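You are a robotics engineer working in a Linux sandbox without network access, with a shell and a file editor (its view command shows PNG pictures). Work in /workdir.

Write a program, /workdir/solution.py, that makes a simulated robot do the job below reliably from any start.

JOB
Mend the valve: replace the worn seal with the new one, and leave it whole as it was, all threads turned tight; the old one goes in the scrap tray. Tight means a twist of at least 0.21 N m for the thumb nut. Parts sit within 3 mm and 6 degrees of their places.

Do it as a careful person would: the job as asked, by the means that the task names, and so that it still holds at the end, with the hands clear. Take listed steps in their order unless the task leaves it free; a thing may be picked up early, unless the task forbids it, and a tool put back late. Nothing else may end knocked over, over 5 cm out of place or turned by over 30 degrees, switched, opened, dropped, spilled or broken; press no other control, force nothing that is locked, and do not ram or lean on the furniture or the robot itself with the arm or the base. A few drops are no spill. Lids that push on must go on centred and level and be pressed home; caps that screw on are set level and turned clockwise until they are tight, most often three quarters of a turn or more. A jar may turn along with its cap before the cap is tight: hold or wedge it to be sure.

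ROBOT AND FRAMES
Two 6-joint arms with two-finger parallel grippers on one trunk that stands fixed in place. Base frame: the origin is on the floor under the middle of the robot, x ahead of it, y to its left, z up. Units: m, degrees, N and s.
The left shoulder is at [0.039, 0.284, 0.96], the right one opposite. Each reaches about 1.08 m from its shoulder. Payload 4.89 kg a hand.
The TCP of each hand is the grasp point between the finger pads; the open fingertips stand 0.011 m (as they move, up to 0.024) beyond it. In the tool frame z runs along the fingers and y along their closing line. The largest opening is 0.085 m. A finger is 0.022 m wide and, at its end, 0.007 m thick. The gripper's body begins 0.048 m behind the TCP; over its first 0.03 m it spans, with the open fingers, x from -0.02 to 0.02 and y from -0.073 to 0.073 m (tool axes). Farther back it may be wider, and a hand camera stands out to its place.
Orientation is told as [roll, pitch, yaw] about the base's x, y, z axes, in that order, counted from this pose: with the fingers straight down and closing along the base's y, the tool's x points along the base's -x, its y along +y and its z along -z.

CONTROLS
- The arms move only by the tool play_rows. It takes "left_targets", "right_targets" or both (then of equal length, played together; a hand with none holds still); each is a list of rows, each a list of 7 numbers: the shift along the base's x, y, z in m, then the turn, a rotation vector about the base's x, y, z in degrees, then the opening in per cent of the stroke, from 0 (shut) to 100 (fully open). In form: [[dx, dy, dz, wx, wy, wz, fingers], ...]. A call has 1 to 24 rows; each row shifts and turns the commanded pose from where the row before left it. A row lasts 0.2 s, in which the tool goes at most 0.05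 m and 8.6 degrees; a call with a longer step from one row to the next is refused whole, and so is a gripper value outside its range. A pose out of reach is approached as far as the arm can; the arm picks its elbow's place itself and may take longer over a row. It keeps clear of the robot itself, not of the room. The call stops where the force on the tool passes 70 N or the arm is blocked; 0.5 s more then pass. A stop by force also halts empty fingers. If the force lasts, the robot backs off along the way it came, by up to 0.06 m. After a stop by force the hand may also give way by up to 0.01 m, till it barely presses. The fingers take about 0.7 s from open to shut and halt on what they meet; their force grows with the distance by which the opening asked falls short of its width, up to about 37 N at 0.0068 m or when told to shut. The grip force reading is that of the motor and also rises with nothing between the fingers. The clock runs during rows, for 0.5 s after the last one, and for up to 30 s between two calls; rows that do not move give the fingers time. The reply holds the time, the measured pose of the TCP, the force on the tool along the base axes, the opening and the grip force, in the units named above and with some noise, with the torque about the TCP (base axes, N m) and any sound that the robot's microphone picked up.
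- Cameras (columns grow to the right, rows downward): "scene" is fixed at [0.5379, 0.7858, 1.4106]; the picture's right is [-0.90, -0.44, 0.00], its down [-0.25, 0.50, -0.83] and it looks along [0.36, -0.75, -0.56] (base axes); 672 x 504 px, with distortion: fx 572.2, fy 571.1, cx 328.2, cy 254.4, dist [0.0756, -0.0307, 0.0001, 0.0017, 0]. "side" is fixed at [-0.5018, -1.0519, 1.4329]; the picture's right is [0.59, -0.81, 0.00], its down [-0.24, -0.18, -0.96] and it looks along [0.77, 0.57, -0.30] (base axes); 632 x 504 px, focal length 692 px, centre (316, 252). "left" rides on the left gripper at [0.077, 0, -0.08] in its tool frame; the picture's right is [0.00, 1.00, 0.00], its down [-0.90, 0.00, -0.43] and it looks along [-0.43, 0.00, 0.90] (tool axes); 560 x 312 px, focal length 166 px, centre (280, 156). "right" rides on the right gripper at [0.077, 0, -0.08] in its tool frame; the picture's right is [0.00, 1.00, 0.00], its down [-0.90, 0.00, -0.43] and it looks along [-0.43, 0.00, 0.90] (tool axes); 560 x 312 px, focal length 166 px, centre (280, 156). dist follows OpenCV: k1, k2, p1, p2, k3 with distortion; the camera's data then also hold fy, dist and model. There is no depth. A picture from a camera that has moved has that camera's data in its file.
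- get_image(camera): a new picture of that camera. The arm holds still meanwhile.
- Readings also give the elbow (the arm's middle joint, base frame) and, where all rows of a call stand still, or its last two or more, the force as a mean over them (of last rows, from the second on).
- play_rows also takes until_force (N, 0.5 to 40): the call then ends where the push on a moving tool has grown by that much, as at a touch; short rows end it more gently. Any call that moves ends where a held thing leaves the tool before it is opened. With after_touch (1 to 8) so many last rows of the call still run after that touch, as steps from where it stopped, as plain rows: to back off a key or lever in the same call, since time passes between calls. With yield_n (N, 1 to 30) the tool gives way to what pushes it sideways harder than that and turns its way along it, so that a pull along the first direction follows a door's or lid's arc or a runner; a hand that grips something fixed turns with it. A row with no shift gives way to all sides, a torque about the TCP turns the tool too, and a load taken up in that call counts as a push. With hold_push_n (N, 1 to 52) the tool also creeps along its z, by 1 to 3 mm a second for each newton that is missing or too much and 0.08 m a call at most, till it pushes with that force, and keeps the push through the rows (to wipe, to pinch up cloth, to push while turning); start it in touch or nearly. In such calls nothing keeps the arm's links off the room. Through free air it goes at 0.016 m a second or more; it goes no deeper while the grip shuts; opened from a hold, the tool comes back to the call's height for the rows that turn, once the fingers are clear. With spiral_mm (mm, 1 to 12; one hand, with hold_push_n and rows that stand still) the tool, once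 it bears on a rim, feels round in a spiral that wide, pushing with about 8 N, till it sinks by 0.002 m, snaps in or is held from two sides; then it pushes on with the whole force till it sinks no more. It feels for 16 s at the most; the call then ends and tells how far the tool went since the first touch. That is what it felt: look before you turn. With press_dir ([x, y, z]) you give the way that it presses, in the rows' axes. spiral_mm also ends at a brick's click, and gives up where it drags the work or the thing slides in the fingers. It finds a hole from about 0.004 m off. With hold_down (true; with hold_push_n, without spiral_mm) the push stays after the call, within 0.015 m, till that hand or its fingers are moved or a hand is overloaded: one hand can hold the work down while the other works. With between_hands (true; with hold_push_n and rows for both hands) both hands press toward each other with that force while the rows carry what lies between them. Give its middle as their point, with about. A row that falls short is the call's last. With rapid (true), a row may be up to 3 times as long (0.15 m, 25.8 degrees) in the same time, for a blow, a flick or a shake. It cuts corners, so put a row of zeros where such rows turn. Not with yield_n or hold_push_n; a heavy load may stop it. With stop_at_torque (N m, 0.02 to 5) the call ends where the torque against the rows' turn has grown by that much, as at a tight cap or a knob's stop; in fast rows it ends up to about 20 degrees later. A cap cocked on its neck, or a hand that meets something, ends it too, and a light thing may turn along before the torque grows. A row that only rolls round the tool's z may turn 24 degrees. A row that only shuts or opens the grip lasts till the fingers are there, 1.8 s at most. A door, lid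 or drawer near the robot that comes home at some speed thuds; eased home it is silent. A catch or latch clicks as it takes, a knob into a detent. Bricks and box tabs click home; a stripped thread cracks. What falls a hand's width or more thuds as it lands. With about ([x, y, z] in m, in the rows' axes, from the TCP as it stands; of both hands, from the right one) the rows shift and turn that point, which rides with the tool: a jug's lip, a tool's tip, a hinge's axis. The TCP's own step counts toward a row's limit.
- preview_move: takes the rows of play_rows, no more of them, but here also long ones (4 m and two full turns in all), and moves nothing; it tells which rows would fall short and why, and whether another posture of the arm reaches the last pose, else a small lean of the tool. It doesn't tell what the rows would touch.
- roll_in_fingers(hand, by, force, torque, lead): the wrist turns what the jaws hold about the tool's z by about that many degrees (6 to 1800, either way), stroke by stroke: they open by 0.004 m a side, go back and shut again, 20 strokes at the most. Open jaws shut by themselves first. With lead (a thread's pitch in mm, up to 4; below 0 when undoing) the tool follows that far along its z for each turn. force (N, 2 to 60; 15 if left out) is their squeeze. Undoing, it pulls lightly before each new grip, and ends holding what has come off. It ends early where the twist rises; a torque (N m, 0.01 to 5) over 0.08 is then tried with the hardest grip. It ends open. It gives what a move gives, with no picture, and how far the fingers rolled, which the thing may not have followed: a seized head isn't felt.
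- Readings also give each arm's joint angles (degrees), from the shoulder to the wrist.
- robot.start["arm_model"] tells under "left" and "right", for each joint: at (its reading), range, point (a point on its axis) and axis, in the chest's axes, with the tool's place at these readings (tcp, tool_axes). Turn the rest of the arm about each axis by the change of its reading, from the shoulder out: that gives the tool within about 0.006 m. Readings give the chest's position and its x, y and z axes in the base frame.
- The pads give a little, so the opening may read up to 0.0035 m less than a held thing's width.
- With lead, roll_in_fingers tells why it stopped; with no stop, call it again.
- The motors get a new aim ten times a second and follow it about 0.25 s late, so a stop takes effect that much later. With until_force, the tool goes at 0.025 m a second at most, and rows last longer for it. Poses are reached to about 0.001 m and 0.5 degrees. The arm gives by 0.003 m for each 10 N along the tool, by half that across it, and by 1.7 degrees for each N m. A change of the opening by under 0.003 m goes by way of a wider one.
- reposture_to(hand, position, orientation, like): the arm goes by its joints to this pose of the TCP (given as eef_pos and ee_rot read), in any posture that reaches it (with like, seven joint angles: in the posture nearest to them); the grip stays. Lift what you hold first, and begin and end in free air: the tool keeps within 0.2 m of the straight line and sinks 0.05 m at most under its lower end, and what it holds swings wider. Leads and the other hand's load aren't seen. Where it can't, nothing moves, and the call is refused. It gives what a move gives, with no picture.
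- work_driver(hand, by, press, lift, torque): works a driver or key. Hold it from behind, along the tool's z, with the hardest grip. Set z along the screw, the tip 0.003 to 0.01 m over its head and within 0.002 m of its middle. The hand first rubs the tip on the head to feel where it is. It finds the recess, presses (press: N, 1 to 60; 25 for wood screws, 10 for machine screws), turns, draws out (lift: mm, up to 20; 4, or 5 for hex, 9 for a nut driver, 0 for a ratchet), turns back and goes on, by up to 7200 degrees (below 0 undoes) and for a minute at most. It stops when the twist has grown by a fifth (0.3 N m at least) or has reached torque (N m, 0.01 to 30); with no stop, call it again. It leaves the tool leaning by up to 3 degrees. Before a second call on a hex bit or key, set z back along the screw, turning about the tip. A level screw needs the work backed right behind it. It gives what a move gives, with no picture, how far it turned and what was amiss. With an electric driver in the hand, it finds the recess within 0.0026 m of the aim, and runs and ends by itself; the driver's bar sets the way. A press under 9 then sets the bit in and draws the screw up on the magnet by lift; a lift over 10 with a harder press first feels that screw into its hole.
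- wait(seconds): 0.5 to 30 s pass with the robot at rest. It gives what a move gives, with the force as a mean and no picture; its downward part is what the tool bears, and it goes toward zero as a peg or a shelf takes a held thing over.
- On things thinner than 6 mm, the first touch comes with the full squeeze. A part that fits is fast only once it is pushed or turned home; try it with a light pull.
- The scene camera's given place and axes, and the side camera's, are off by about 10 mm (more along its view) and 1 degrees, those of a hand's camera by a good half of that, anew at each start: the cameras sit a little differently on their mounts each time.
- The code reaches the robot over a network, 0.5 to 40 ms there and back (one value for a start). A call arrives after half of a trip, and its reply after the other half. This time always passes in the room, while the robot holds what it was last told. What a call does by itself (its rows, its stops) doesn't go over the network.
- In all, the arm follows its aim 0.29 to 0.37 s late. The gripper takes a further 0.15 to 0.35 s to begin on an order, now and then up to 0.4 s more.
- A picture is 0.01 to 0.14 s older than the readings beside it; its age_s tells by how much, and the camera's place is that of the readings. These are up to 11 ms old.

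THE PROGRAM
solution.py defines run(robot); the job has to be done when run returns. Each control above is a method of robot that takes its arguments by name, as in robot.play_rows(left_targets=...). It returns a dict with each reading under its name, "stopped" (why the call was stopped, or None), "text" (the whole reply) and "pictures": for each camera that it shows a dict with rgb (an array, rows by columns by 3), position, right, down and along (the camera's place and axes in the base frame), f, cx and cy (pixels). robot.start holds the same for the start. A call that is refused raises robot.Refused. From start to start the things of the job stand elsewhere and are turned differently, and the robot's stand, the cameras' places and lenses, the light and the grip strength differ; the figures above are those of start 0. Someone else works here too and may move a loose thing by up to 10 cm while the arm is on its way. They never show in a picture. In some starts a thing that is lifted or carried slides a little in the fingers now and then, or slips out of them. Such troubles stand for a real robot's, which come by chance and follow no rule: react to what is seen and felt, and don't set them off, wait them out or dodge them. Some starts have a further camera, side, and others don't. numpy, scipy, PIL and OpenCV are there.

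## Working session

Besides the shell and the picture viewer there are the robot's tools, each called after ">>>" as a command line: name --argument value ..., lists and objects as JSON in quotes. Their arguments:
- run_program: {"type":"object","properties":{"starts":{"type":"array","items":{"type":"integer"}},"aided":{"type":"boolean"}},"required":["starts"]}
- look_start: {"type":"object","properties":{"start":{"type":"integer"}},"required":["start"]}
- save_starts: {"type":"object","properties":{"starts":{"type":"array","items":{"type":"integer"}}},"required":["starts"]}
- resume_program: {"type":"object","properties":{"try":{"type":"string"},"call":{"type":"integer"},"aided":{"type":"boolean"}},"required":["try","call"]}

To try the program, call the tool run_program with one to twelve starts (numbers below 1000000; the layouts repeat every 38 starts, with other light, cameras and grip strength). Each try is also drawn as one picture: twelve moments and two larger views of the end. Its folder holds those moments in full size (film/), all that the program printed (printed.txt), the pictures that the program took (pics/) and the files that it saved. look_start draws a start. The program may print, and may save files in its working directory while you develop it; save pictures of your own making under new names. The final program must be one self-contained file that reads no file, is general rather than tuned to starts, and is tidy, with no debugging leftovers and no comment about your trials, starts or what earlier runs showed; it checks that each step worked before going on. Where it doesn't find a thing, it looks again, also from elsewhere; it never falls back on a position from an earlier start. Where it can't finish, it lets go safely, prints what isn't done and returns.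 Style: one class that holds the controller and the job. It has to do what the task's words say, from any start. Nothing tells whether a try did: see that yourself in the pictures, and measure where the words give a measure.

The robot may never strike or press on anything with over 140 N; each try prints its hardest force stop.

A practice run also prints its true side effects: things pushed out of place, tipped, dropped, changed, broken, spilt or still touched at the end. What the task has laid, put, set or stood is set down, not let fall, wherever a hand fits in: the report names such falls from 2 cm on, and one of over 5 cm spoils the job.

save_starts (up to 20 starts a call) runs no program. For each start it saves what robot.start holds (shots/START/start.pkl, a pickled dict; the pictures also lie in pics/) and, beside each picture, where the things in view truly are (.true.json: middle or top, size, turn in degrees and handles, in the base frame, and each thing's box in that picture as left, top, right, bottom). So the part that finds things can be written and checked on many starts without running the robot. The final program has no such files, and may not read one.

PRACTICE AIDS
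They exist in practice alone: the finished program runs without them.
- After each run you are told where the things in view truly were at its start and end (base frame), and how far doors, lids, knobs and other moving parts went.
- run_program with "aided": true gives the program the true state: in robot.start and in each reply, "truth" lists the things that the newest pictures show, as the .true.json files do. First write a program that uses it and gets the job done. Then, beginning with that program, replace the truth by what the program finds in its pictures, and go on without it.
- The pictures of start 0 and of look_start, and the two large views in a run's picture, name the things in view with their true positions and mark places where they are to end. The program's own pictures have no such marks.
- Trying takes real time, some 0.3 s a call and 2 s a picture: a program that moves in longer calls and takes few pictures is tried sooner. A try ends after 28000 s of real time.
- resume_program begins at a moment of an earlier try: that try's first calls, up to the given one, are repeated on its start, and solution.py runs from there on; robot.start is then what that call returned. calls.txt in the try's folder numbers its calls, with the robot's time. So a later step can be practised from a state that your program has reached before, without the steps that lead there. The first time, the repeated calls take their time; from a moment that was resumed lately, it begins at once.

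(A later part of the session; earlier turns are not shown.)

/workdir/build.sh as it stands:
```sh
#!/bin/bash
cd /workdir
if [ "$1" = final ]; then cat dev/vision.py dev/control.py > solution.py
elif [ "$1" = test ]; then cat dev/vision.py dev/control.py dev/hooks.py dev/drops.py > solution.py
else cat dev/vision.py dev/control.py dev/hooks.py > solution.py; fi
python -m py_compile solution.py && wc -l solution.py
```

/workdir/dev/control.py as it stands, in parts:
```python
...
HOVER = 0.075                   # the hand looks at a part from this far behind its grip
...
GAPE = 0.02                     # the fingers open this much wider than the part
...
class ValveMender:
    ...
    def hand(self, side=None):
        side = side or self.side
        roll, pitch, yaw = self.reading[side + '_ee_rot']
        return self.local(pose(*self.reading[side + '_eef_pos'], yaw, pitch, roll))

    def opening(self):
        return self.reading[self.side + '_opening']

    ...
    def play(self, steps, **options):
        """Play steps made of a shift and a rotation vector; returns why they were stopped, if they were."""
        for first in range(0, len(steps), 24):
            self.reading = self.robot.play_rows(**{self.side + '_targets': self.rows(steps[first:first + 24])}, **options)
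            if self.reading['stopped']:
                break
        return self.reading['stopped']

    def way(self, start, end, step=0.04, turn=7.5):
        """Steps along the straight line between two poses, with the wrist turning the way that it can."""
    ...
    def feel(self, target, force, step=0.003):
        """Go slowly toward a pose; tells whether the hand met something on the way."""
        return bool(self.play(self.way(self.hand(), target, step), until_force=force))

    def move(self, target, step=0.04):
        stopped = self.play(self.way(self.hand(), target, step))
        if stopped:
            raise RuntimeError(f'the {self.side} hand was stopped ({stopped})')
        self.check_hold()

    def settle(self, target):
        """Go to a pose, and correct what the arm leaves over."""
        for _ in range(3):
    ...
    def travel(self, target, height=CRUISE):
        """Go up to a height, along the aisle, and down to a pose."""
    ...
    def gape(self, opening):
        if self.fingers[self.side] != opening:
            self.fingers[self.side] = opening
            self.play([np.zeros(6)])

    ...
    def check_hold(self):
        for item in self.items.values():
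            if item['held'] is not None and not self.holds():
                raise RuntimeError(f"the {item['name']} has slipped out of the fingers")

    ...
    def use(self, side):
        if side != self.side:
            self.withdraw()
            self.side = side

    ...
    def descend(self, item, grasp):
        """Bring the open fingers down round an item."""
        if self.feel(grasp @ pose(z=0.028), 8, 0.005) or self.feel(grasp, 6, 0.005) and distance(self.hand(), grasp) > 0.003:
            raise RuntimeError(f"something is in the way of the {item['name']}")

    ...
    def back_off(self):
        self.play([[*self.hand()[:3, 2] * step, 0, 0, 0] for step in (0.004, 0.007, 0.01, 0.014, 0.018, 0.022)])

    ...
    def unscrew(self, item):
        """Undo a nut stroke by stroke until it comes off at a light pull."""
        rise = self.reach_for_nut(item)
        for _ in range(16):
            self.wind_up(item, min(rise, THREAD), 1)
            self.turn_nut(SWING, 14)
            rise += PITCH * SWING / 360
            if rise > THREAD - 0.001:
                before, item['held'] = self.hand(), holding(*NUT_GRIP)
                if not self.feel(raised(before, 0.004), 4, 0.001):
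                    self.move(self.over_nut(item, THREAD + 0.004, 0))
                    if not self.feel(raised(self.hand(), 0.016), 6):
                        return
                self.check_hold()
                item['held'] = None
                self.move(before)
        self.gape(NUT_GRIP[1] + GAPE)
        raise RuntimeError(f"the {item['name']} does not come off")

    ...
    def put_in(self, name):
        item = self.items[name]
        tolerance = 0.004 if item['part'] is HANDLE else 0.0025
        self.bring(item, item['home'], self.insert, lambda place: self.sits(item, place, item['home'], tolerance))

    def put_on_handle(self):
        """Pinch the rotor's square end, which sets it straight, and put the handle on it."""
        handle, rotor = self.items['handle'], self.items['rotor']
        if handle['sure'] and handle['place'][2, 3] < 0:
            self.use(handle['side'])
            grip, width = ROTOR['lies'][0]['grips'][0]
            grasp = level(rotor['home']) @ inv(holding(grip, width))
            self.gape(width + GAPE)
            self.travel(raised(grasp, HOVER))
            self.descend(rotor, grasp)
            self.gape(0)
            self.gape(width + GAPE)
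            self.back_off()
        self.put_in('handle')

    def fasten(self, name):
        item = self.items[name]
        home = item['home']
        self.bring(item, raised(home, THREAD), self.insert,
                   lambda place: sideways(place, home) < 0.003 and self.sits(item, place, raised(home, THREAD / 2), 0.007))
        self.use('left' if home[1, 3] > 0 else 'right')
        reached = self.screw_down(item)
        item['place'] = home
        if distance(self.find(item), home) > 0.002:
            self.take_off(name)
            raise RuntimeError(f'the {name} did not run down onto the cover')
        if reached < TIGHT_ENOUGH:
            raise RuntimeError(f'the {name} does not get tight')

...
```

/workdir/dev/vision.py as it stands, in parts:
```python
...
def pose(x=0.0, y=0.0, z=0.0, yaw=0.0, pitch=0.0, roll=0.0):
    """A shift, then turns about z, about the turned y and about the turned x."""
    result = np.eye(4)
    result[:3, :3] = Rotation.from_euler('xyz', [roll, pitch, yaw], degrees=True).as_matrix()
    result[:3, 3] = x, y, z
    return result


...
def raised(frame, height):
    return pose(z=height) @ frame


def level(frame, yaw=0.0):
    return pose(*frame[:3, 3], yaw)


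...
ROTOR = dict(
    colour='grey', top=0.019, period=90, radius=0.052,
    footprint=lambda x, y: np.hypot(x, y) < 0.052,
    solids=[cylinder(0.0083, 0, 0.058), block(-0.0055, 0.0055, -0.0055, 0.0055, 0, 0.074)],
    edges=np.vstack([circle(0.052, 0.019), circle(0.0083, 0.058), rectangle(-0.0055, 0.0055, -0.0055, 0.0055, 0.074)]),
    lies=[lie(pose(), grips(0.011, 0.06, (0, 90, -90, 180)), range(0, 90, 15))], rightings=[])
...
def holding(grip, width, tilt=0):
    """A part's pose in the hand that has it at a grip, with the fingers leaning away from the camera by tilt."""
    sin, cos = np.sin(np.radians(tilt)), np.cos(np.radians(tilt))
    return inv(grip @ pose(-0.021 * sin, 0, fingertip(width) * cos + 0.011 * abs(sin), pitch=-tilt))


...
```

```bash
cd /workdir; python - <<'E'
p='dev/control.py'; s=open(p).read()
old=s[s.index("    def put_on_handle(self):"):s.index("    def fasten(self, name):")]
new='''    def straighten_rotor(self):
        """Pinch the rotor's square end until its flats lie on the pads, and turn it straight."""
        rotor = self.items['rotor']
        grip, width = ROTOR['lies'][0]['grips'][0]
        grasp = level(rotor['home']) @ inv(holding(grip, width))
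        self.gape(width + GAPE)
        self.travel(raised(grasp, HOVER))
        self.descend(rotor, grasp)
        for yaw in (0, 30, -30):
            self.settle(pose(yaw=yaw) @ grasp)
            self.gape(0)
            on_flats = self.opening() < width + 0.0015
            if on_flats:
                self.settle(grasp)
            self.gape(width + GAPE)
            if on_flats:
                break
        self.back_off()

    def put_on_handle(self):
        handle = self.items['handle']
        self.use(handle['side'])
        if handle['sure'] and handle['place'][2, 3] < 0:
            self.straighten_rotor()
        self.put_in('handle')

'''
s=s.replace(old,new)
s=s.replace('''        return bool(self.play(self.way(self.hand(), target, step), until_force=force))
''','''        stopped = self.play(self.way(self.hand(), target, step), until_force=force)
        self.check_hold()
        return bool(stopped)
''')
s=s.replace('''                        return
                self.check_hold()
                item['held'] = None
''','''                        return
                item['held'] = None
''')
open(p,'w').write(s)
E
./build.sh
```

```text
1390 solution.py
```

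>>> run_program --starts '[23,24,26,28,29,31,33,34,35,37,38,39]' --aided true

```text
start 23: the program ran to its end; ended at 1002 s after 635 calls; force stops 0; side effects: none; picture: runs/022_start23/film.png
truly, at the start (base frame, m): new seal middle [0.875, 0.311, 0.75], turned 38.0 degrees; valve cover middle [0.75, 0.1, 0.854], turned -90.0 degrees; valve handle middle [0.722, 0.1, 0.886], turned -90.0 degrees; thumb nut middle [0.75, 0.18, 0.857], turned -90.0 degrees; thumb nut middle [0.75, 0.02, 0.857], turned -90.0 degrees; scrap tray top [1.04, -0.23, 0.744], turned -90.0 degrees
truly, at the end (base frame, m): new seal middle [0.75, 0.1, 0.822], turned 30.0 degrees; valve cover middle [0.75, 0.1, 0.854], turned -90.0 degrees; valve handle middle [0.722, 0.1, 0.886], turned -90.0 degrees; thumb nut middle [0.75, 0.18, 0.857], turned 101.0 degrees; thumb nut middle [0.75, 0.02, 0.857], turned 150.0 degrees; worn seal middle [1.031, -0.229, 0.754], turned -90.0 degrees; scrap tray top [1.04, -0.23, 0.744], turned -90.0 degrees
Trouble: the new seal is not where it should be.
The valve is mended.
time 1001.9 pictures 61

start 24: the program ran to its end; ended at 961 s after 616 calls; force stops 0; side effects: none; picture: runs/022_start24/film.png
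truly, at the start (base frame, m): new seal middle [0.947, 0.212, 0.75], turned 173.0 degrees; valve cover middle [0.75, -0.05, 0.854], turned -90.0 degrees; valve handle middle [0.722, -0.05, 0.886], turned -90.0 degrees; thumb nut middle [0.75, 0.03, 0.857], turned -90.0 degrees; thumb nut middle [0.75, -0.13, 0.857], turned -90.0 degrees; scrap tray top [1.04, -0.38, 0.744], turned -90.0 degrees
truly, at the end (base frame, m): new seal middle [0.75, -0.05, 0.822], turned 150.0 degrees; valve cover middle [0.749, -0.051, 0.854], turned -90.0 degrees; valve handle middle [0.721, -0.05, 0.886], turned -90.0 degrees; thumb nut middle [0.75, 0.03, 0.857], turned 168.0 degrees; thumb nut middle [0.75, -0.13, 0.857], turned -163.0 degrees; worn seal middle [1.032, -0.382, 0.754], turned -90.0 degrees; scrap tray top [1.039, -0.38, 0.744], turned -90.0 degrees
The valve is mended.
time 960.7 pictures 57

start 26: the program ran to its end; ended at 987 s after 641 calls; force stops 0; side effects: none; picture: runs/022_start26/film.png
truly, at the start (base frame, m): new seal middle [0.875, 0.375, 0.75], turned 44.0 degrees; valve cover middle [0.8, 0.0, 0.854], turned -90.0 degrees; valve handle middle [0.772, 0.0, 0.886], turned -90.0 degrees; thumb nut middle [0.8, 0.08, 0.857], turned -90.0 degrees; thumb nut middle [0.8, -0.08, 0.857], turned -90.0 degrees; scrap tray top [1.09, -0.33, 0.744], turned -90.0 degrees
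truly, at the end (base frame, m): new seal middle [0.8, 0.001, 0.822], turned 30.0 degrees; valve cover middle [0.799, 0.001, 0.854], turned -90.0 degrees; valve handle middle [0.772, -0.001, 0.886], turned -90.0 degrees; thumb nut middle [0.8, 0.08, 0.857], turned 167.0 degrees; thumb nut middle [0.8, -0.08, 0.857], turned 15.0 degrees; worn seal middle [1.079, -0.329, 0.754], turned -90.0 degrees; scrap tray top [1.09, -0.331, 0.744], turned -90.0 degrees
The valve is mended.
time 986.5 pictures 58

start 28: the program ran to its end; ended at 1063 s after 710 calls; force stops 0; side effects: none; picture: runs/022_start28/film.png
truly, at the start (base frame, m): new seal middle [0.899, 0.28, 0.75], turned -159.0 degrees; valve cover middle [0.75, 0.1, 0.854], turned -90.0 degrees; valve handle middle [0.722, 0.1, 0.886], turned -90.0 degrees; thumb nut middle [0.75, 0.18, 0.857], turned -90.0 degrees; thumb nut middle [0.75, 0.02, 0.857], turned -90.0 degrees; scrap tray top [1.04, -0.23, 0.744], turned -90.0 degrees
truly, at the end (base frame, m): new seal middle [0.75, 0.1, 0.822], turned -149.0 degrees; valve cover middle [0.751, 0.1, 0.854], turned -90.0 degrees; valve handle middle [0.723, 0.1, 0.886], turned -90.0 degrees; thumb nut middle [0.75, 0.18, 0.857], turned 70.0 degrees; thumb nut middle [0.75, 0.02, 0.857], turned 165.0 degrees; worn seal middle [1.028, -0.231, 0.754], turned -90.0 degrees; scrap tray top [1.04, -0.23, 0.744], turned -90.0 degrees
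Trouble: the fingers did not close on the new seal.
Trouble: the rotor has slipped out of the fingers.
Trouble: the rotor is not where it should be.
The valve is mended.
time 1062.8 pictures 70

start 29: the program ran to its end; ended at 1077 s after 677 calls; force stops 0; side effects: none; picture: runs/022_start29/film.png
truly, at the start (base frame, m): new seal middle [0.849, 0.194, 0.75], turned 10.0 degrees; valve cover middle [0.8, -0.05, 0.854], turned -90.0 degrees; valve handle middle [0.772, -0.05, 0.886], turned -90.0 degrees; thumb nut middle [0.8, 0.03, 0.857], turned -90.0 degrees; thumb nut middle [0.8, -0.13, 0.857], turned -90.0 degrees; scrap tray top [1.09, -0.38, 0.744], turned -90.0 degrees
truly, at the end (base frame, m): new seal middle [0.799, -0.051, 0.822], turned 34.0 degrees; valve cover middle [0.799, -0.05, 0.854], turned -90.0 degrees; valve handle middle [0.771, -0.05, 0.886], turned -90.0 degrees; thumb nut middle [0.8, 0.03, 0.857], turned 166.0 degrees; thumb nut middle [0.8, -0.13, 0.857], turned -175.0 degrees; worn seal middle [1.082, -0.38, 0.754], turned -90.0 degrees; scrap tray top [1.09, -0.38, 0.744], turned -90.0 degrees
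Trouble: the new seal is not where it should be.
Trouble: the rotor is not where it should be.
The valve is mended.
time 1077.3 pictures 63

start 31: the program ran to its end; ended at 983 s after 607 calls; force stops 0; side effects: none; picture: runs/022_start31/film.png
truly, at the start (base frame, m): new seal middle [0.828, 0.275, 0.75], turned 171.0 degrees; valve cover middle [0.75, 0.0, 0.854], turned -90.0 degrees; valve handle middle [0.722, 0.0, 0.886], turned -90.0 degrees; thumb nut middle [0.75, 0.08, 0.857], turned -90.0 degrees; thumb nut middle [0.75, -0.08, 0.857], turned -90.0 degrees; scrap tray top [1.04, -0.33, 0.744], turned -90.0 degrees
truly, at the end (base frame, m): new seal middle [0.75, 0.0, 0.822], turned 151.0 degrees; valve cover middle [0.75, -0.001, 0.854], turned -90.0 degrees; valve handle middle [0.722, 0.0, 0.886], turned -90.0 degrees; thumb nut middle [0.75, 0.08, 0.857], turned -180.0 degrees; thumb nut middle [0.75, -0.08, 0.857], turned -164.0 degrees; worn seal middle [1.035, -0.331, 0.754], turned -90.0 degrees; scrap tray top [1.04, -0.33, 0.744], turned -90.0 degrees
Trouble: the rotor is not where it should be.
The valve is mended.
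time 982.9 pictures 60

start 33: the program ran to its end; ended at 926 s after 588 calls; force stops 0; side effects: none; picture: runs/022_start33/film.png
truly, at the start (base frame, m): new seal middle [0.798, 0.285, 0.75], turned 32.0 degrees; valve cover middle [0.75, 0.0, 0.854], turned -90.0 degrees; valve handle middle [0.722, 0.0, 0.886], turned -90.0 degrees; thumb nut middle [0.75, 0.08, 0.857], turned -90.0 degrees; thumb nut middle [0.75, -0.08, 0.857], turned -90.0 degrees; scrap tray top [1.04, -0.33, 0.744], turned -90.0 degrees
truly, at the end (base frame, m): new seal middle [0.75, 0.0, 0.822], turned 30.0 degrees; valve cover middle [0.749, -0.001, 0.854], turned -90.0 degrees; valve handle middle [0.722, 0.0, 0.886], turned -90.0 degrees; thumb nut middle [0.75, 0.08, 0.857], turned 100.0 degrees; thumb nut middle [0.75, -0.08, 0.857], turned -176.0 degrees; worn seal middle [1.028, -0.33, 0.754], turned -90.0 degrees; scrap tray top [1.04, -0.33, 0.744], turned -90.0 degrees
The valve is mended.
time 925.7 pictures 57

start 34: the program ran to its end; ended at 945 s after 600 calls; force stops 0; side effects: none; picture: runs/022_start34/film.png
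truly, at the start (base frame, m): new seal middle [0.804, 0.158, 0.75], turned 167.0 degrees; valve cover middle [0.75, -0.1, 0.854], turned -90.0 degrees; valve handle middle [0.722, -0.1, 0.886], turned -90.0 degrees; thumb nut middle [0.75, -0.02, 0.857], turned -90.0 degrees; thumb nut middle [0.75, -0.18, 0.857], turned -90.0 degrees; scrap tray top [1.04, -0.43, 0.744], turned -90.0 degrees
truly, at the end (base frame, m): new seal middle [0.75, -0.101, 0.822], turned 156.0 degrees; valve cover middle [0.749, -0.099, 0.854], turned -90.0 degrees; valve handle middle [0.721, -0.1, 0.886], turned -90.0 degrees; thumb nut middle [0.75, -0.02, 0.857], turned 161.0 degrees; thumb nut middle [0.75, -0.18, 0.857], turned -160.0 degrees; worn seal middle [1.032, -0.43, 0.754], turned -90.0 degrees; scrap tray top [1.04, -0.429, 0.744], turned -90.0 degrees
Trouble: the rotor is not where it should be.
The valve is mended.
time 945.4 pictures 60

start 35: the program ran to its end; ended at 943 s after 622 calls; force stops 0; side effects: none; picture: runs/022_start35/film.png
truly, at the start (base frame, m): new seal middle [0.805, 0.246, 0.75], turned -179.0 degrees; valve cover middle [0.75, 0.0, 0.854], turned -90.0 degrees; valve handle middle [0.722, 0.0, 0.886], turned -90.0 degrees; thumb nut middle [0.75, 0.08, 0.857], turned -90.0 degrees; thumb nut middle [0.75, -0.08, 0.857], turned -90.0 degrees; scrap tray top [1.04, -0.33, 0.744], turned -90.0 degrees
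truly, at the end (base frame, m): new seal middle [0.75, 0.0, 0.822], turned -151.0 degrees; valve cover middle [0.751, 0.0, 0.854], turned -90.0 degrees; valve handle middle [0.722, 0.0, 0.886], turned -90.0 degrees; thumb nut middle [0.75, 0.08, 0.857], turned 107.0 degrees; thumb nut middle [0.75, -0.08, 0.857], turned 148.0 degrees; worn seal middle [1.035, -0.33, 0.754], turned -90.0 degrees; scrap tray top [1.04, -0.33, 0.744], turned -90.0 degrees
Trouble: the rotor is not where it should be.
The valve is mended.
time 942.8 pictures 60

start 37: the program ran to its end; ended at 1032 s after 687 calls; force stops 0; side effects: none; picture: runs/022_start37/film.png
truly, at the start (base frame, m): new seal middle [0.696, 0.225, 0.75], turned 143.0 degrees; valve cover middle [0.75, 0.0, 0.854], turned -90.0 degrees; valve handle middle [0.722, 0.0, 0.886], turned -90.0 degrees; thumb nut middle [0.75, 0.08, 0.857], turned -90.0 degrees; thumb nut middle [0.75, -0.08, 0.857], turned -90.0 degrees; scrap tray top [1.04, -0.33, 0.744], turned -90.0 degrees
truly, at the end (base frame, m): new seal middle [0.75, 0.0, 0.822], turned 149.0 degrees; valve cover middle [0.75, 0.0, 0.854], turned -90.0 degrees; valve handle middle [0.722, -0.001, 0.886], turned -90.0 degrees; thumb nut middle [0.75, 0.08, 0.857], turned 105.0 degrees; thumb nut middle [0.75, -0.08, 0.857], turned -73.0 degrees; worn seal middle [1.034, -0.33, 0.754], turned -90.0 degrees; scrap tray top [1.04, -0.33, 0.744], turned -90.0 degrees
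Trouble: the rotor is not where it should be.
Trouble: the rotor is not where it should be.
The valve is mended.
time 1031.6 pictures 65

start 38: the program ran to its end; ended at 444 s after 265 calls; force stops 0; side effects: none; picture: runs/022_start38/film.png
truly, at the start (base frame, m): new seal middle [0.906, 0.36, 0.75], turned 47.0 degrees; valve cover middle [0.75, -0.1, 0.854], turned -90.0 degrees; valve handle middle [0.722, -0.1, 0.886], turned -90.0 degrees; thumb nut middle [0.75, -0.02, 0.857], turned -90.0 degrees; thumb nut middle [0.75, -0.18, 0.857], turned -90.0 degrees; scrap tray top [1.04, -0.43, 0.744], turned -90.0 degrees
truly, at the end (base frame, m): new seal middle [0.906, 0.36, 0.75], turned 47.0 degrees; valve rotor middle [0.804, -0.382, 0.785], turned -77.0 degrees; valve cover middle [0.737, -0.363, 0.754], turned 117.0 degrees; valve handle middle [0.782, 0.18, 0.751], turned -89.0 degrees; thumb nut middle [0.85, 0.099, 0.748], turned -128.0 degrees; thumb nut middle [0.85, -0.3, 0.748], turned -158.0 degrees; worn seal middle [0.75, -0.1, 0.822], turned -90.0 degrees; scrap tray top [1.04, -0.43, 0.744], turned -90.0 degrees
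Trouble: the right hand was stopped (stopped in row 6 (right hand): the held thing left the tool; the commanded pose is now the measured one).
Trouble: the fingers did not close on the cover.
Trouble: the fingers did not close on the cover.
Trouble: the fingers did not close on the cover.
Trouble: the fingers did not close on the cover.
Trouble: the fingers did not close on the cover.
Not done: take off the cover; take off the rotor; put the worn seal in the scrap tray; put in the new seal; put in the rotor; put in the cover; screw down the left nut; screw down the right nut; put on the handle.
time 443.6 pictures 38

start 39: the program ran to its end; ended at 939 s after 603 calls; force stops 0; side effects: none; picture: runs/022_start39/film.png
truly, at the start (base frame, m): new seal middle [0.846, 0.307, 0.75], turned -158.0 degrees; valve cover middle [0.75, -0.05, 0.854], turned -90.0 degrees; valve handle middle [0.722, -0.05, 0.886], turned -90.0 degrees; thumb nut middle [0.75, 0.03, 0.857], turned -90.0 degrees; thumb nut middle [0.75, -0.13, 0.857], turned -90.0 degrees; scrap tray top [1.04, -0.38, 0.744], turned -90.0 degrees
truly, at the end (base frame, m): new seal middle [0.751, -0.05, 0.822], turned -150.0 degrees; valve cover middle [0.749, -0.05, 0.854], turned -90.0 degrees; valve handle middle [0.722, -0.05, 0.886], turned -90.0 degrees; thumb nut middle [0.75, 0.03, 0.857], turned 16.0 degrees; thumb nut middle [0.75, -0.13, 0.857], turned 151.0 degrees; worn seal middle [1.034, -0.381, 0.754], turned -90.0 degrees; scrap tray top [1.04, -0.38, 0.744], turned -90.0 degrees
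The valve is mended.
time 939.2 pictures 57
```

```bash
cd /workdir; for s in 23 28 29 31 34 35 37; do echo == $s; grep -E -B4 "PRINT Trouble: the (rotor|new seal) is not where" runs/022_start$s/log.txt | grep -E "note|recognise|PRINT" | cut -c1-170; done
```

```text
== 23
  501.5   recognise red [ -0.8   0.1 -28.4  -0.3   5.9  -0.2] {0: (0.56, 0.96)} n1 0.0s
  501.5   note new seal   [ -0.8   0.1 -28.4  -0.3   5.9  -0.2] truth yaw 120 tilt 0 err [ 0.3  0.  -0.7] FREE
  501.5  PRINT Trouble: the new seal is not where it should be.
== 28
  636.0   recognise grey [  0.3   0.1 -23.1  -0.    0.3  -5.8] {0: (0.86, 1.0)} n1 0.0s
  636.0   note rotor   [  0.8   0.1 -23.    0.    0.   -8.9] truth yaw -1 tilt 0 err [ 0.9  0.  -0.5] snap
  636.0  PRINT Trouble: the rotor is not where it should be.
== 29
  528.4   recognise red [ -0.8  -0.2 -28.4  -2.7   4.8   2.4] {0: (0.64, 0.95)} n1 0.0s
  528.4   note new seal   [ -0.8  -0.2 -28.4  -2.7   4.8   2.4] truth yaw 122 tilt 0 err [ 0.3  0.5 -0.9] FREE
  528.4  PRINT Trouble: the new seal is not where it should be.
  621.5   recognise grey [  1.2   1.5 -24.2   0.   -0.2  -4.6] {0: (0.87, 0.99)} n1 0.0s
  621.5   note rotor   [  1.3   2.6 -23.    0.    0.   -4.6] truth yaw -0 tilt 0 err [ 1.4  1.3 -0.2] snap
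  621.5  PRINT Trouble: the rotor is not where it should be.
== 31
  552.8   recognise grey [  1.7   0.9 -24.4   0.   -0.3   5.5] {0: (0.91, 1.0)} n1 0.0s
  552.8   note rotor   [  2.6   1.4 -23.    0.    0.    5.5] truth yaw 0 tilt 0 err [ 1.7  0.1 -0.4] snap
  552.8  PRINT Trouble: the rotor is not where it should be.
== 34
  532.7   recognise grey [  1.    1.2 -23.7   0.2  -0.6   5.7] {0: (0.91, 1.0)} n1 0.0s
  532.7   note rotor   [  1.4   1.4 -23.    0.    0.    7.7] truth yaw -0 tilt 0 err [ 1.6 -0.6 -0.3] snap
  532.7  PRINT Trouble: the rotor is not where it should be.
== 35
  523.0   recognise grey [  1.    0.2 -24.    0.1  -0.2  -5.3] {0: (0.89, 1.0)} n1 0.0s
  523.0   note rotor   [  1.2  -0.  -23.    0.    0.   -7.3] truth yaw -0 tilt 0 err [ 1.3 -0.3 -0.6] snap
  523.0  PRINT Trouble: the rotor is not where it should be.
== 37
  574.1   recognise grey [  0.4  -0.1 -23.3   0.1  -0.2  -7. ] {0: (0.9, 1.0)} n1 0.0s
  574.1   note rotor   [  1.   -0.1 -23.    0.    0.   -6. ] truth yaw 0 tilt 0 err [ 1.1  0.7 -0.3] snap
  574.1  PRINT Trouble: the rotor is not where it should be.
  601.1   recognise grey [  0.3   0.4 -24.   -0.    0.1  -4.5] {0: (0.89, 1.0)} n1 0.0s
  601.1   note rotor   [  0.2   0.4 -23.    0.    0.   -8.1] truth yaw 0 tilt 0 err [ 1.3  0.2 -0.3] snap
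  601.1  PRINT Trouble: the rotor is not where it should be.
```

```bash
cd /workdir; awk '$1>270' runs/022_start38/log.txt | grep -vE "play  [0-9]+  " | cut -c1-200 | head -70
```

```text
  305.5     play  5 {'until_force': 4} l [ -0.1  79.7  41.8  -0.4  -0.3 117. ] F[-0.6, 0.7, -0.9] T[0.0, 0.02, 0.01] op 29.0/38 STOP stopped in row 4 (left hand): the force on the tool changed by as m
  319.4     play  5 {'until_force': 4} l [  0.3  79.4  45.7   0.1   0.1 116.8] F[-0.2, 0.4, -0.5] T[-0.03, -0.01, -0.01] op 28.8/39  
  325.2     play  6 {'until_force': 6} l [-0.2 79.9 62.8  0.   0.   0.2] F[-0.2, 2.0, -0.7] T[0.01, -0.01, 0.03] op 28.8/39  
  325.2   > set_down left nut 
  330.1     LOOK 25
  330.1    measure_hold left nut held [  0.    0.1 -26.6  -0.   -0.1  -0. ] [(0.92, 0.96), (0.92, -1), 2] truth yaw -38 tilt 0 err [ 0.1  0.5 -0.1]
  332.0    play  6 {'until_force': 4} l [101.1 199.9 -60.8   0.1  -0.   -0.3] F[-0.5, -0.8, 0.3] T[0.01, 0.02, 0.01] op 28.8/38  
  333.9    play  7 {'until_force': 3} l [ 99.7 200.  -72.9   0.1  -0.   -0.3] F[0.0, 0.1, 1.0] T[0.03, -0.02, -0.03] op 28.8/39 STOP stopped in row 7 (left hand): the force on the tool changed by as m
  333.9    > release left nut
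  337.1   LOOK 26
  337.1   recognise yellow [ 99.6 200.2 -99.6   0.1  -0.1  -0.3] {0: (0.86, 0.98)} n1 0.0s
  337.1   note left nut   [  99.8  200.1 -100.     0.     0.    -0.3] truth yaw -38 tilt 0 err [-0.2  0.6 -0.3] snap
  337.1  > take_off cover
  342.9   > pick cover 
  342.9    plan cover  GOAL grasp [ 0.   0.  35.2  0.   0.   0. ] end [   0. -500. -100.    0.    0.    0.] hand [   0.  -500.   -64.8    0.     0.     0. ]
  348.2    LOOK 27
  348.2    recognise blue [ 0.1 -0.1 -0.2  0.1 -0.2  0.1] {0: (0.79, 0.9)} n1 0.0s
  348.2    note cover   [-0.  -0.1  0.   0.   0.   0.1] truth yaw -0 tilt 0 err [ 0.  -0.4 -0. ] snap
  350.9    play  10 {'until_force': 8} r [ 0.8 -0.1 64.6 -0.   0.2  0.3] F[0.6, -0.4, -0.6] T[-0.02, 0.01, -0.01] op 59.9/0  
  352.8    play  6 {'until_force': 6} r [-0.1 -0.4 35.7  0.2 -0.1  0.3] F[-0.5, 1.4, -0.3] T[0.0, 0.03, -0.01] op 59.9/0  
  359.0    play  12 {'until_force': 20} r [-0.2  0.1 91.2 -0.   0.2  0.3] F[0.2, 0.1, -3.1] T[0.01, -0.01, -0.01] op 10.8/38  
  359.0   > set_down cover 
  361.4  PRINT Trouble: the right hand was stopped (stopped in row 6 (right hand): the held thing left the tool; the commanded pose is now the measured one).
  361.4  > release cover
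  364.8  > take_off cover
  364.8   > search cover
  367.6    LOOK 28
  367.6    recognise blue None {0: (0.33, -1)} n39 0.8s
  370.4    LOOK 29
  370.4    recognise blue None {0: (0.45, -1)} n40 0.8s
  373.6    LOOK 30
  373.6    recognise blue None {0: (0.44, -1)} n40 0.8s
  377.3    LOOK 31
  377.3    recognise blue [ -13.7 -263.1  -80.2   -0.6   -1.3   27. ] {0: (0.67, 0.96)} n5 0.1s
  377.3    > inspect cover 
  381.1     LOOK 32
  386.4     LOOK 33
  386.4     recognise blue [ -13.4 -262.9  -79.8    0.    -0.4   27.2] {0: (0.62, 0.95)} n4 0.2s
  386.4     note cover   [ -13.4 -262.9  -79.8    0.    -0.4   27.2] truth centre [ -13.2 -262.7  -86. ] yaw 207 tilt 180 FREE
  386.4   > pick cover 
  386.4    plan cover  GOAL grasp [ -13.6 -263.   -44.6    0.    -0.4   27.2] end [   0. -500. -100.    0.    0.    0.] hand [   0.  -500.   -64.8    0.     0.     0. ]
  393.2    LOOK 34
  393.2    recognise blue [ -13.5 -263.2  -79.6    0.    -0.2   27.1] {0: (0.66, 0.96)} n1 0.0s
  393.2    note cover   [ -13.5 -263.2  -79.6    0.    -0.2   27.1] truth centre [ -13.2 -262.7  -86. ] yaw 207 tilt 180 FREE
  395.9    play  10 {'until_force': 8} r [ -14.  -262.6  -15.6    0.1   -0.3   27.2] F[0.4, -0.7, 0.5] T[0.0, -0.03, -0.01] op 60.1/0  
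  397.8    play  6 {'until_force': 6} r [ -13.5 -263.3  -44.7    0.1   -0.3   27.2] F[-0.2, 0.1, 0.1] T[-0.06, -0.02, 0.01] op 60.1/0  
  401.6  PRINT Trouble: the fingers did not close on the cover.
  401.6  > take_off cover
  401.6   > pick cover 
  401.6    plan cover  GOAL grasp [ -13.6 -263.2  -44.4    0.    -0.2   27.1] end [   0. -500. -100.    0.    0.    0.] hand [   0.  -500.   -64.8    0.     0.     0. ]
  402.8    LOOK 35
  402.8    recognise blue [ -13.4 -263.   -79.2    0.    -0.1   27.2] {0: (0.65, 0.96)} n1 0.0s
  402.8    note cover   [ -13.4 -263.   -79.2    0.    -0.1   27.2] truth centre [ -13.2 -262.7  -86. ] yaw 207 tilt 180 FREE
  405.6    play  10 {'until_force': 8} r [ -13.1 -263.2  -15.3   -0.1    0.2   27.2] F[0.3, 0.2, 1.1] T[-0.01, -0.01, 0.0] op 60.2/0  
  407.4    play  6 {'until_force': 6} r [ -13.6 -263.1  -43.9    0.    -0.2   27.2] F[-0.7, -0.3, 0.3] T[-0.01, 0.03, 0.01] op 60.2/0  
  411.0  PRINT Trouble: the fingers did not close on the cover.
  411.0  > take_off cover
  411.0   > pick cover 
  411.0    plan cover  GOAL grasp [ -13.5 -263.   -44.     0.    -0.1   27.2] end [   0. -500. -100.    0.    0.    0.] hand [   0.  -500.   -64.8    0.     0.     0. ]
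  412.2    LOOK 36
  412.2    recognise blue [ -13.5 -262.9  -79.2    0.1    0.    27.2] {0: (0.65, 0.96)} n1 0.0s
  412.2    note cover   [ -13.5 -262.9  -79.2    0.1    0.    27.2] truth centre [ -13.2 -262.7  -86. ] yaw 207 tilt 180 FREE
  415.0    play  10 {'until_force': 8} r [ -12.6 -261.5  -15.7   -0.1    0.3   27.7] F[-0.4, 0.6, 0.1] T[0.01, 0.02, 0.04] op 60.3/0  
  416.9    play  6 {'until_force': 6} r [ -13.3 -262.5  -44.5    0.1   -0.2   27.2] F[-1.2, 0.1, 0.4] T[-0.01, 0.04, -0.05] op 60.3/0  
  420.0  PRINT Trouble: the fingers did not close on the cover.
  420.0  > take_off cover
  420.0   > pick cover 
  420.0    plan cover  GOAL grasp [ -13.4 -263.   -44.     0.1    0.    27.2] end [   0. -500. -100.    0.    0.    0.] hand [   0.  -500.   -64.8    0.     0.     0. ]
  421.3    LOOK 37
  421.3    recognise blue [ -13.8 -262.9  -79.1    0.2    0.1   27.2] {0: (0.65, 0.96)} n1 0.0s
```

```bash
cd /workdir; awk '$1>352 && $1<366' runs/022_start38/log.txt | cut -c1-250; ls runs/022_start38 runs/022_start38/film | head -40; grep -E "cover" runs/022_start39/log.txt | head; awk '$1>340 && $1<375' runs/022_start39/log.txt | cut -c1-180
```

```text
  352.8    play  6 {'until_force': 6} r [-0.1 -0.4 35.7  0.2 -0.1  0.3] F[-0.5, 1.4, -0.3] T[0.0, 0.03, -0.01] op 59.9/0  
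  355.9    play  1  r [-0.4  0.4 35.9  0.2 -0.3  0.3] F[-1.0, -0.3, 3.0] T[0.23, 0.04, 0.06] op 40.1/39  
  359.0    play  12 {'until_force': 20} r [-0.2  0.1 91.2 -0.   0.2  0.3] F[0.2, 0.1, -3.1] T[0.01, -0.01, -0.01] op 10.8/38  
  359.0   > set_down cover 
  359.9    play  1  r [ -0.1   0.4 104.1  -0.    0.2   0.3] F[0.2, -1.2, -2.9] T[0.02, -0.03, -0.01] op 10.8/39  
  361.4    play  6  r [  -0.4 -120.   106.5    0.    -0.3    0.1] F[-0.1, 1.9, 0.5] T[-0.16, -0.04, 0.01] op 0.0/31 STOP stopped in row 6 (right hand): the held thing left the tool; the commanded pose is now the measured one 
  361.4  PRINT Trouble: the right hand was stopped (stopped in row 6 (right hand): the held thing left the tool; the commanded pose is now the measured one).
  361.4  > release cover
  362.9   play  1  r [  -0.1 -117.7  105.5    0.3   -0.1   -0. ] F[-0.4, 0.1, -0.1] T[0.06, -0.01, -0.01] op 19.9/0  
  364.8   play  6  r [  -0.2 -118.4  180.5    0.3   -0.1   -0. ] F[-0.5, -0.6, 0.8] T[-0.02, 0.01, -0.02] op 19.9/0  
  364.8  > take_off cover
  364.8   > search cover
  365.9    play  2  r [  -0.2 -119.6  119.9   -0.2   -0.1   -0. ] F[0.3, 0.2, 0.0] T[0.04, 0.0, -0.02] op 19.9/0  
runs/022_start38:
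calls.txt
film
film.png
log.txt
pics
printed.txt
solution.py
v001.pkl
v002.pkl
v003.pkl
v004.pkl
v005.pkl
v006.pkl
v007.pkl
v008.pkl
v009.pkl
v010.pkl
v011.pkl
v012.pkl
v013.pkl
v014.pkl
v015.pkl
v016.pkl
v017.pkl
v018.pkl
v019.pkl
v020.pkl
v021.pkl
v022.pkl
v023.pkl
v024.pkl
v025.pkl
v026.pkl
v027.pkl
v028.pkl
v029.pkl
v030.pkl
v031.pkl
v032.pkl
  362.6  > take_off cover
  368.0   > pick cover 
  368.0    plan cover  GOAL grasp [ 0.   0.  35.2  0.   0.   0. ] end [   0. -500. -100.    0.    0.    0.] hand [   0.  -500.   -64.8    0.     0.     0. ]
  373.5    note cover   [0.3 0.2 0.  0.  0.  0. ] truth yaw -0 tilt 0 err [0.4 0.1 0.1] snap
  384.8   > set_down cover 
  393.9    measure_hold cover held [ -0.6   0.4 -35.5   0.    0.3   0.2] [(0.85, 0.96), (0.84, -1), (0.68, -1), (0.68, -1), 10] truth yaw -0 tilt 0 err [0.7 0.6 1.3]
  397.9    > release cover
  401.9   note cover   [  -1.5 -500.2 -100.     0.     0.     0. ] truth yaw -0 tilt 0 err [0.3 0.6 0.1] snap
  547.5  > put_in cover
  547.5   > pick cover 
  340.3     play  1  l [  -0.1   80.1   42.5    0.3    0.2 -159.8] F[-0.7, 0.1, 0.0] T[-0.01, -0.02, -0.01] op 28.2/44  
  343.8     play  14  l [ -0.5  80.7  43.7   0.2   0.1 120.1] F[0.1, 0.1, -0.3] T[0.02, 0.0, -0.02] op 27.4/45  
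  345.4     play  5 {'until_force': 4} l [ -1.   80.7  46.5  -0.    0.2 120. ] F[2.3, -1.0, -1.6] T[-0.03, -0.06, -0.02] op 27.4/44  
  349.4     play  17  l [ 1.  80.6 46.9 -0.3 -0.1  0. ] F[-1.4, -0.2, 0.0] T[-0.03, 0.02, 0.04] op 27.4/45  
  351.3     play  6 {'until_force': 6} l [ 1.1 80.5 63.9 -0.3 -0.1  0.1] F[0.4, 0.9, -0.7] T[0.01, -0.02, -0.02] op 27.4/45  
  351.3   > set_down left nut 
  352.1    play  1  l [ 1.3 80.4 74.2 -0.3 -0.1  0.1] F[-0.3, -0.1, -0.5] T[-0.01, -0.02, 0.03] op 27.4/45  
  353.6    play  4  l [ 50.2 200.4  73.3   0.3   0.1   0.1] F[0.4, 0.1, -0.6] T[-0.02, 0.01, -0.03] op 27.4/44  
  354.6    play  2  l [100.3 200.2  73.7  -0.3  -0.    0. ] F[0.5, 0.1, 0.2] T[0.0, -0.03, 0.01] op 27.4/45  
  355.8    play  3  l [ 99.8 199.8 -31.7   0.1  -0.4   0. ] F[0.6, -1.0, -0.7] T[-0.02, -0.02, -0.02] op 27.4/44  
  355.8     LOOK 25
  355.8    measure_hold left nut held [ -0.1  -0.1 -27.6  -0.   -0.1  -0. ] [(0.95, 0.92), (0.94, -1), 2] truth yaw 156 tilt 1 err [ 0.  -0.2 -1. ]
  357.8    play  6 {'until_force': 4} l [ 99.9 200.  -61.7  -0.    0.4   0. ] F[-0.7, 0.2, -0.9] T[0.0, 0.01, 0.0] op 27.4/45  
  359.6    play  7 {'until_force': 3} l [101.  199.5 -72.9  -0.    0.3   0. ] F[0.1, 0.8, 0.2] T[-0.02, -0.01, 0.02] op 27.4/44 STOP stopped in row 7 (left hand): the force on the 
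  359.6    > release left nut
  360.8     play  1  l [101.3 200.1 -73.   -0.    0.4   0. ] F[0.1, 0.0, -0.1] T[0.03, 0.01, -0.01] op 48.0/0  
  362.6     play  6  l [100.5 200.6   4.   -0.    0.3   0. ] F[0.3, 0.2, 0.7] T[-0.02, -0.04, -0.02] op 48.0/0  
  362.6   LOOK 26
  362.6   recognise yellow [ 100.6  199.2 -100.6   -0.     0.1    0. ] {0: (0.93, 0.91)} n1 0.0s
  362.6   note left nut   [ 100.3  199.2 -100.     0.     0.     0. ] truth yaw 156 tilt 0 err [ 0.5  0.4 -0.7] snap
  362.6  > take_off cover
  363.9   play  3  l [100.1 199.7 109.3  -0.    0.1   0. ] F[1.2, -0.4, -0.4] T[-0.01, -0.02, 0.01] op 48.0/0  
  365.0   play  2  l [ 49.4 201.2 108.9  -0.1  -0.    0. ] F[-0.5, -0.9, -0.3] T[-0.01, 0.01, 0.01] op 48.0/0  
  368.0   play  12  l [-249.7  500.1  309.7    0.     0.     0. ] F[1.0, 0.3, 0.3] T[-0.01, 0.01, -0.02] op 48.0/0  
  368.0   > pick cover 
  368.0    plan cover  GOAL grasp [ 0.   0.  35.2  0.   0.   0. ] end [   0. -500. -100.    0.    0.    0.] hand [   0.  -500.   -64.8    0.     0.     0. ]
  369.4    play  1  r [-251.6 -398.   310.9   -0.1    0.2   -0.3] F[-0.7, 0.9, 0.7] T[0.02, 0.01, -0.01] op 59.9/0  
  372.6    play  13  r [ -0.6   1.7 111.3  -0.2   0.3  -0.3] F[-0.3, 0.1, 0.5] T[-0.02, 0.01, 0.0] op 59.9/0  
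  373.5    play  1  r [ -0.3   0.  110.    0.2   0.    0.2] F[0.6, -0.1, 0.8] T[-0.01, -0.02, 0.0] op 59.9/0  
  373.5    LOOK 27
  373.5    recognise blue [ 0.4  0.2 -0.2 -0.1  0.   0. ] {0: (0.82, 0.91)} n1 0.0s
  373.5    note cover   [0.3 0.2 0.  0.  0.  0. ] truth yaw -0 tilt 0 err [0.4 0.1 0.1] snap
```

View /workdir/runs/022_start38/film.png

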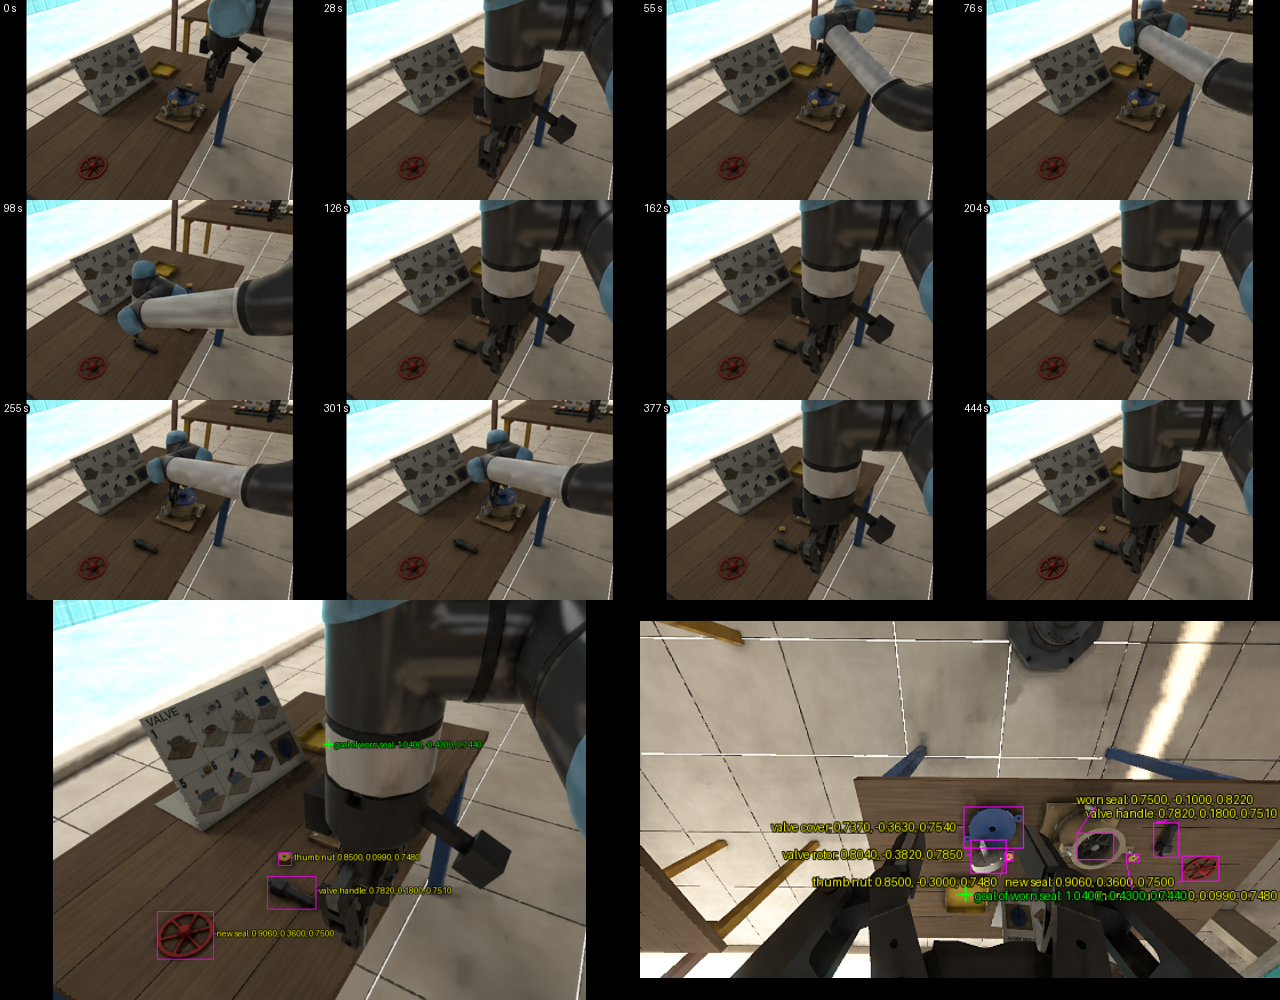

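```bash
cd /workdir; awk '$1>478 && $1<503' runs/022_start23/log.txt | cut -c1-170; awk '$1>508 && $1<529' runs/022_start29/log.txt | cut -c1-170; cat dev/t28.py
```

```text
  478.5    play  4  l [ -1.2 210.6  22.7   0.1   0.2   0.2] F[-0.7, 0.7, -0.4] T[-0.01, 0.0, -0.01] op 21.8/39  
  479.6    play  2  l [ -0.6 211.2  69.9   0.1   0.3   0.2] F[0.6, 0.1, -0.4] T[-0.03, 0.03, 0.01] op 21.8/40  
  481.5    play  6  l [ 2.1 -1.7 70.8 -0.1 -0.   0.2] F[-0.2, -0.2, -0.9] T[0.02, 0.02, -0.04] op 21.8/40  
  482.4    play  1  l [-1.6 -0.8 43.7 -0.2 -0.1 -0.3] F[0.2, -0.2, -0.6] T[-0.01, -0.01, -0.02] op 21.8/39  
  482.4     LOOK 39
  482.4    measure_hold new seal held [  0.3  -0.3 -30.5   0.3  -1.5  -1.2] [(0.62, 0.99), (0.61, -1), (0.6, 0.99), (0.6, -1), 40] truth yaw 120 tilt 1 err [-0.1 -0.2 -0.
  484.2    play  1  l [ 0.7  0.1 33.7 -0.1  1.3  1.3] F[0.3, -0.3, -1.2] T[0.04, -0.01, 0.02] op 21.8/40  
  485.9    play  3 {'until_force': 4} l [ 1.1  1.1 30.9 -0.1  1.1  1.4] F[-0.4, -0.6, 0.4] T[0.03, -0.03, -0.07] op 21.8/40 STOP stopped in row 3 (left hand): the force o
  487.2    play  3 {'hold_push_n': 4, 'press_dir': [0, 0, -1]} l [ 1.3  0.9 30.7 -0.   1.4  1.4] F[-1.4, -0.2, 3.6] T[0.05, -0.15, 0.0] op 21.8/40  
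  497.9    play  3 {'hold_push_n': 6, 'press_dir': [0, 0, -1], 'spiral_mm': 3} l [ 1.2  0.1  2.  -0.4  7.9 -1.6] F[-0.8, -0.5, 0.6] T[0.08, 0.03, 0.0] op 21.8/40 STOP sto
  497.9    > release new seal
  499.4     play  1  l [ 1.2 -0.   1.9 -0.4  7.9 -1.6] F[0.9, -0.3, -0.7] T[0.0, -0.01, 0.0] op 42.6/0  
  501.5     play  6  l [12.7  0.2 75.3 -0.4  7.9 -1.6] F[-0.5, -0.1, 0.6] T[0.01, 0.01, 0.0] op 42.6/0  
  501.5   LOOK 40
  501.5   recognise red [ -0.8   0.1 -28.4  -0.3   5.9  -0.2] {0: (0.56, 0.96)} n1 0.0s
  501.5   note new seal   [ -0.8   0.1 -28.4  -0.3   5.9  -0.2] truth yaw 120 tilt 0 err [ 0.3  0.  -0.7] FREE
  501.5  PRINT Trouble: the new seal is not where it should be.
  501.5  > put_in new seal
  501.5   > pick new seal 
  501.5    plan new seal  GOAL grasp [ 2.2  0.2  1.3 -0.3  5.9 -0.2] end [  0.   0. -28.   0.   0.   0.] hand [0.  0.  1.9 0.  0.  0. ]
  502.6    play  1  l [12.6 -0.  75.5 -0.4  7.9 -1.6] F[-0.3, 0.5, -0.5] T[-0.01, 0.0, 0.02] op 42.6/0  
  508.5    play  6  l [-1.7  2.8 70.3  0.  -0.1  0. ] F[-0.3, -0.5, -0.2] T[-0.03, -0.03, 0.05] op 21.6/34  
  509.4    play  1  l [-0.5 -0.9 45.5 -0.3  0.2  0. ] F[0.3, -1.4, -0.5] T[-0.01, 0.0, 0.01] op 21.6/34  
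  509.4     LOOK 39
  509.4    measure_hold new seal held [  0.2  -0.2 -30.9   0.1  -0.7  -1.2] [(0.66, 0.98), (0.65, 0.98), (0.64, -1), (0.63, -1), 10] truth yaw 120 tilt 1 err [-0.2  0.5  
  510.6    play  1  l [ 0.8 -0.2 34.5  0.1  0.5  1. ] F[-0.1, -0.2, 0.0] T[0.02, -0.01, 0.01] op 21.6/33  
  512.1    play  3 {'until_force': 4} l [ 1.3  1.1 30.8 -0.1  0.9  1.5] F[1.3, -0.6, 0.4] T[0.04, -0.03, 0.0] op 21.6/33 STOP stopped in row 3 (left hand): the force on t
  513.4    play  3 {'hold_push_n': 4, 'press_dir': [0, 0, -1]} l [ 1.1  0.8 30.5  0.1  0.6  1.5] F[-0.6, 0.2, 3.5] T[0.17, -0.12, 0.0] op 21.6/34  
  523.9    play  3 {'hold_push_n': 6, 'press_dir': [0, 0, -1], 'spiral_mm': 3} l [ 0.9  0.4  3.7 -2.9  5.9  0.5] F[1.5, 0.7, 2.0] T[0.05, 0.01, 0.0] op 21.6/34 STOP stopp
  523.9    > release new seal
  526.3     play  1  l [-0.1 -0.   3.5 -2.8  5.9  0.5] F[0.6, 0.2, 0.2] T[0.0, -0.03, -0.01] op 41.3/0  
  528.4     play  6  l [ 6.9  2.3 78.9 -2.9  5.8  0.5] F[0.3, 0.8, 0.5] T[-0.02, 0.0, 0.03] op 41.3/0  
  528.4   LOOK 40
  528.4   recognise red [ -0.8  -0.2 -28.4  -2.7   4.8   2.4] {0: (0.64, 0.95)} n1 0.0s
  528.4   note new seal   [ -0.8  -0.2 -28.4  -2.7   4.8   2.4] truth yaw 122 tilt 0 err [ 0.3  0.5 -0.9] FREE
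  528.4  PRINT Trouble: the new seal is not where it should be.
  528.4  > put_in new seal
  528.4   > pick new seal 
  528.4     reaches  NO [ 1.7  1.3  1.3 -2.7  4.8  2.4]
  528.4    plan new seal  GOAL grasp [ -3.6   1.1   3.8  -2.4 -10.2   2.7] end [  0.   0. -28.   0.   0.   0.] hand [ -5.4   0.    4.    0.  -15.    0. ]
exec(open('/workdir/dev/ev.py').read())
def crop(run,n,name='valve handle',half=48,sc=4):
    v=load(run,n); t=[t for t in v['truth'] if t['name']==name][0]
    C=(inv(v['valve'])@pose(*t['centre']))[:3,3]; c=project(v,C[None])[0]
    M=np.array([[sc,0,sc*(half-c[0])],[0,sc,sc*(half-c[1])]])
    im=cv2.warpAffine(v['rgb'],M,(2*half*sc,2*half*sc),flags=cv2.INTER_CUBIC)
    im=((im/255.)**.7*255).astype('uint8'); cv2.putText(im,f'{run} {n} t{t["tilt"]}',(4,14),0,0.5,(0,255,0),1); return im
if __name__=='__main__':
    R=pickle.load(open('/workdir/t27.pkl','rb'))
    bad=[r for r in R if r[2]<20 and r[3]<.17 and r[4][:,2].max()>.5 and np.argmax(r[4][:,0])!=0]
    for r in bad: print(r[0],r[1],r[4].T.round(2).tolist())
    ims=[crop('017_start8',n) for n in (15,16,17,18)]+[crop(r[0],r[1]) for r in bad[:4]]
    sheet(ims,4,(384,384),'/workdir/v1.png')
```

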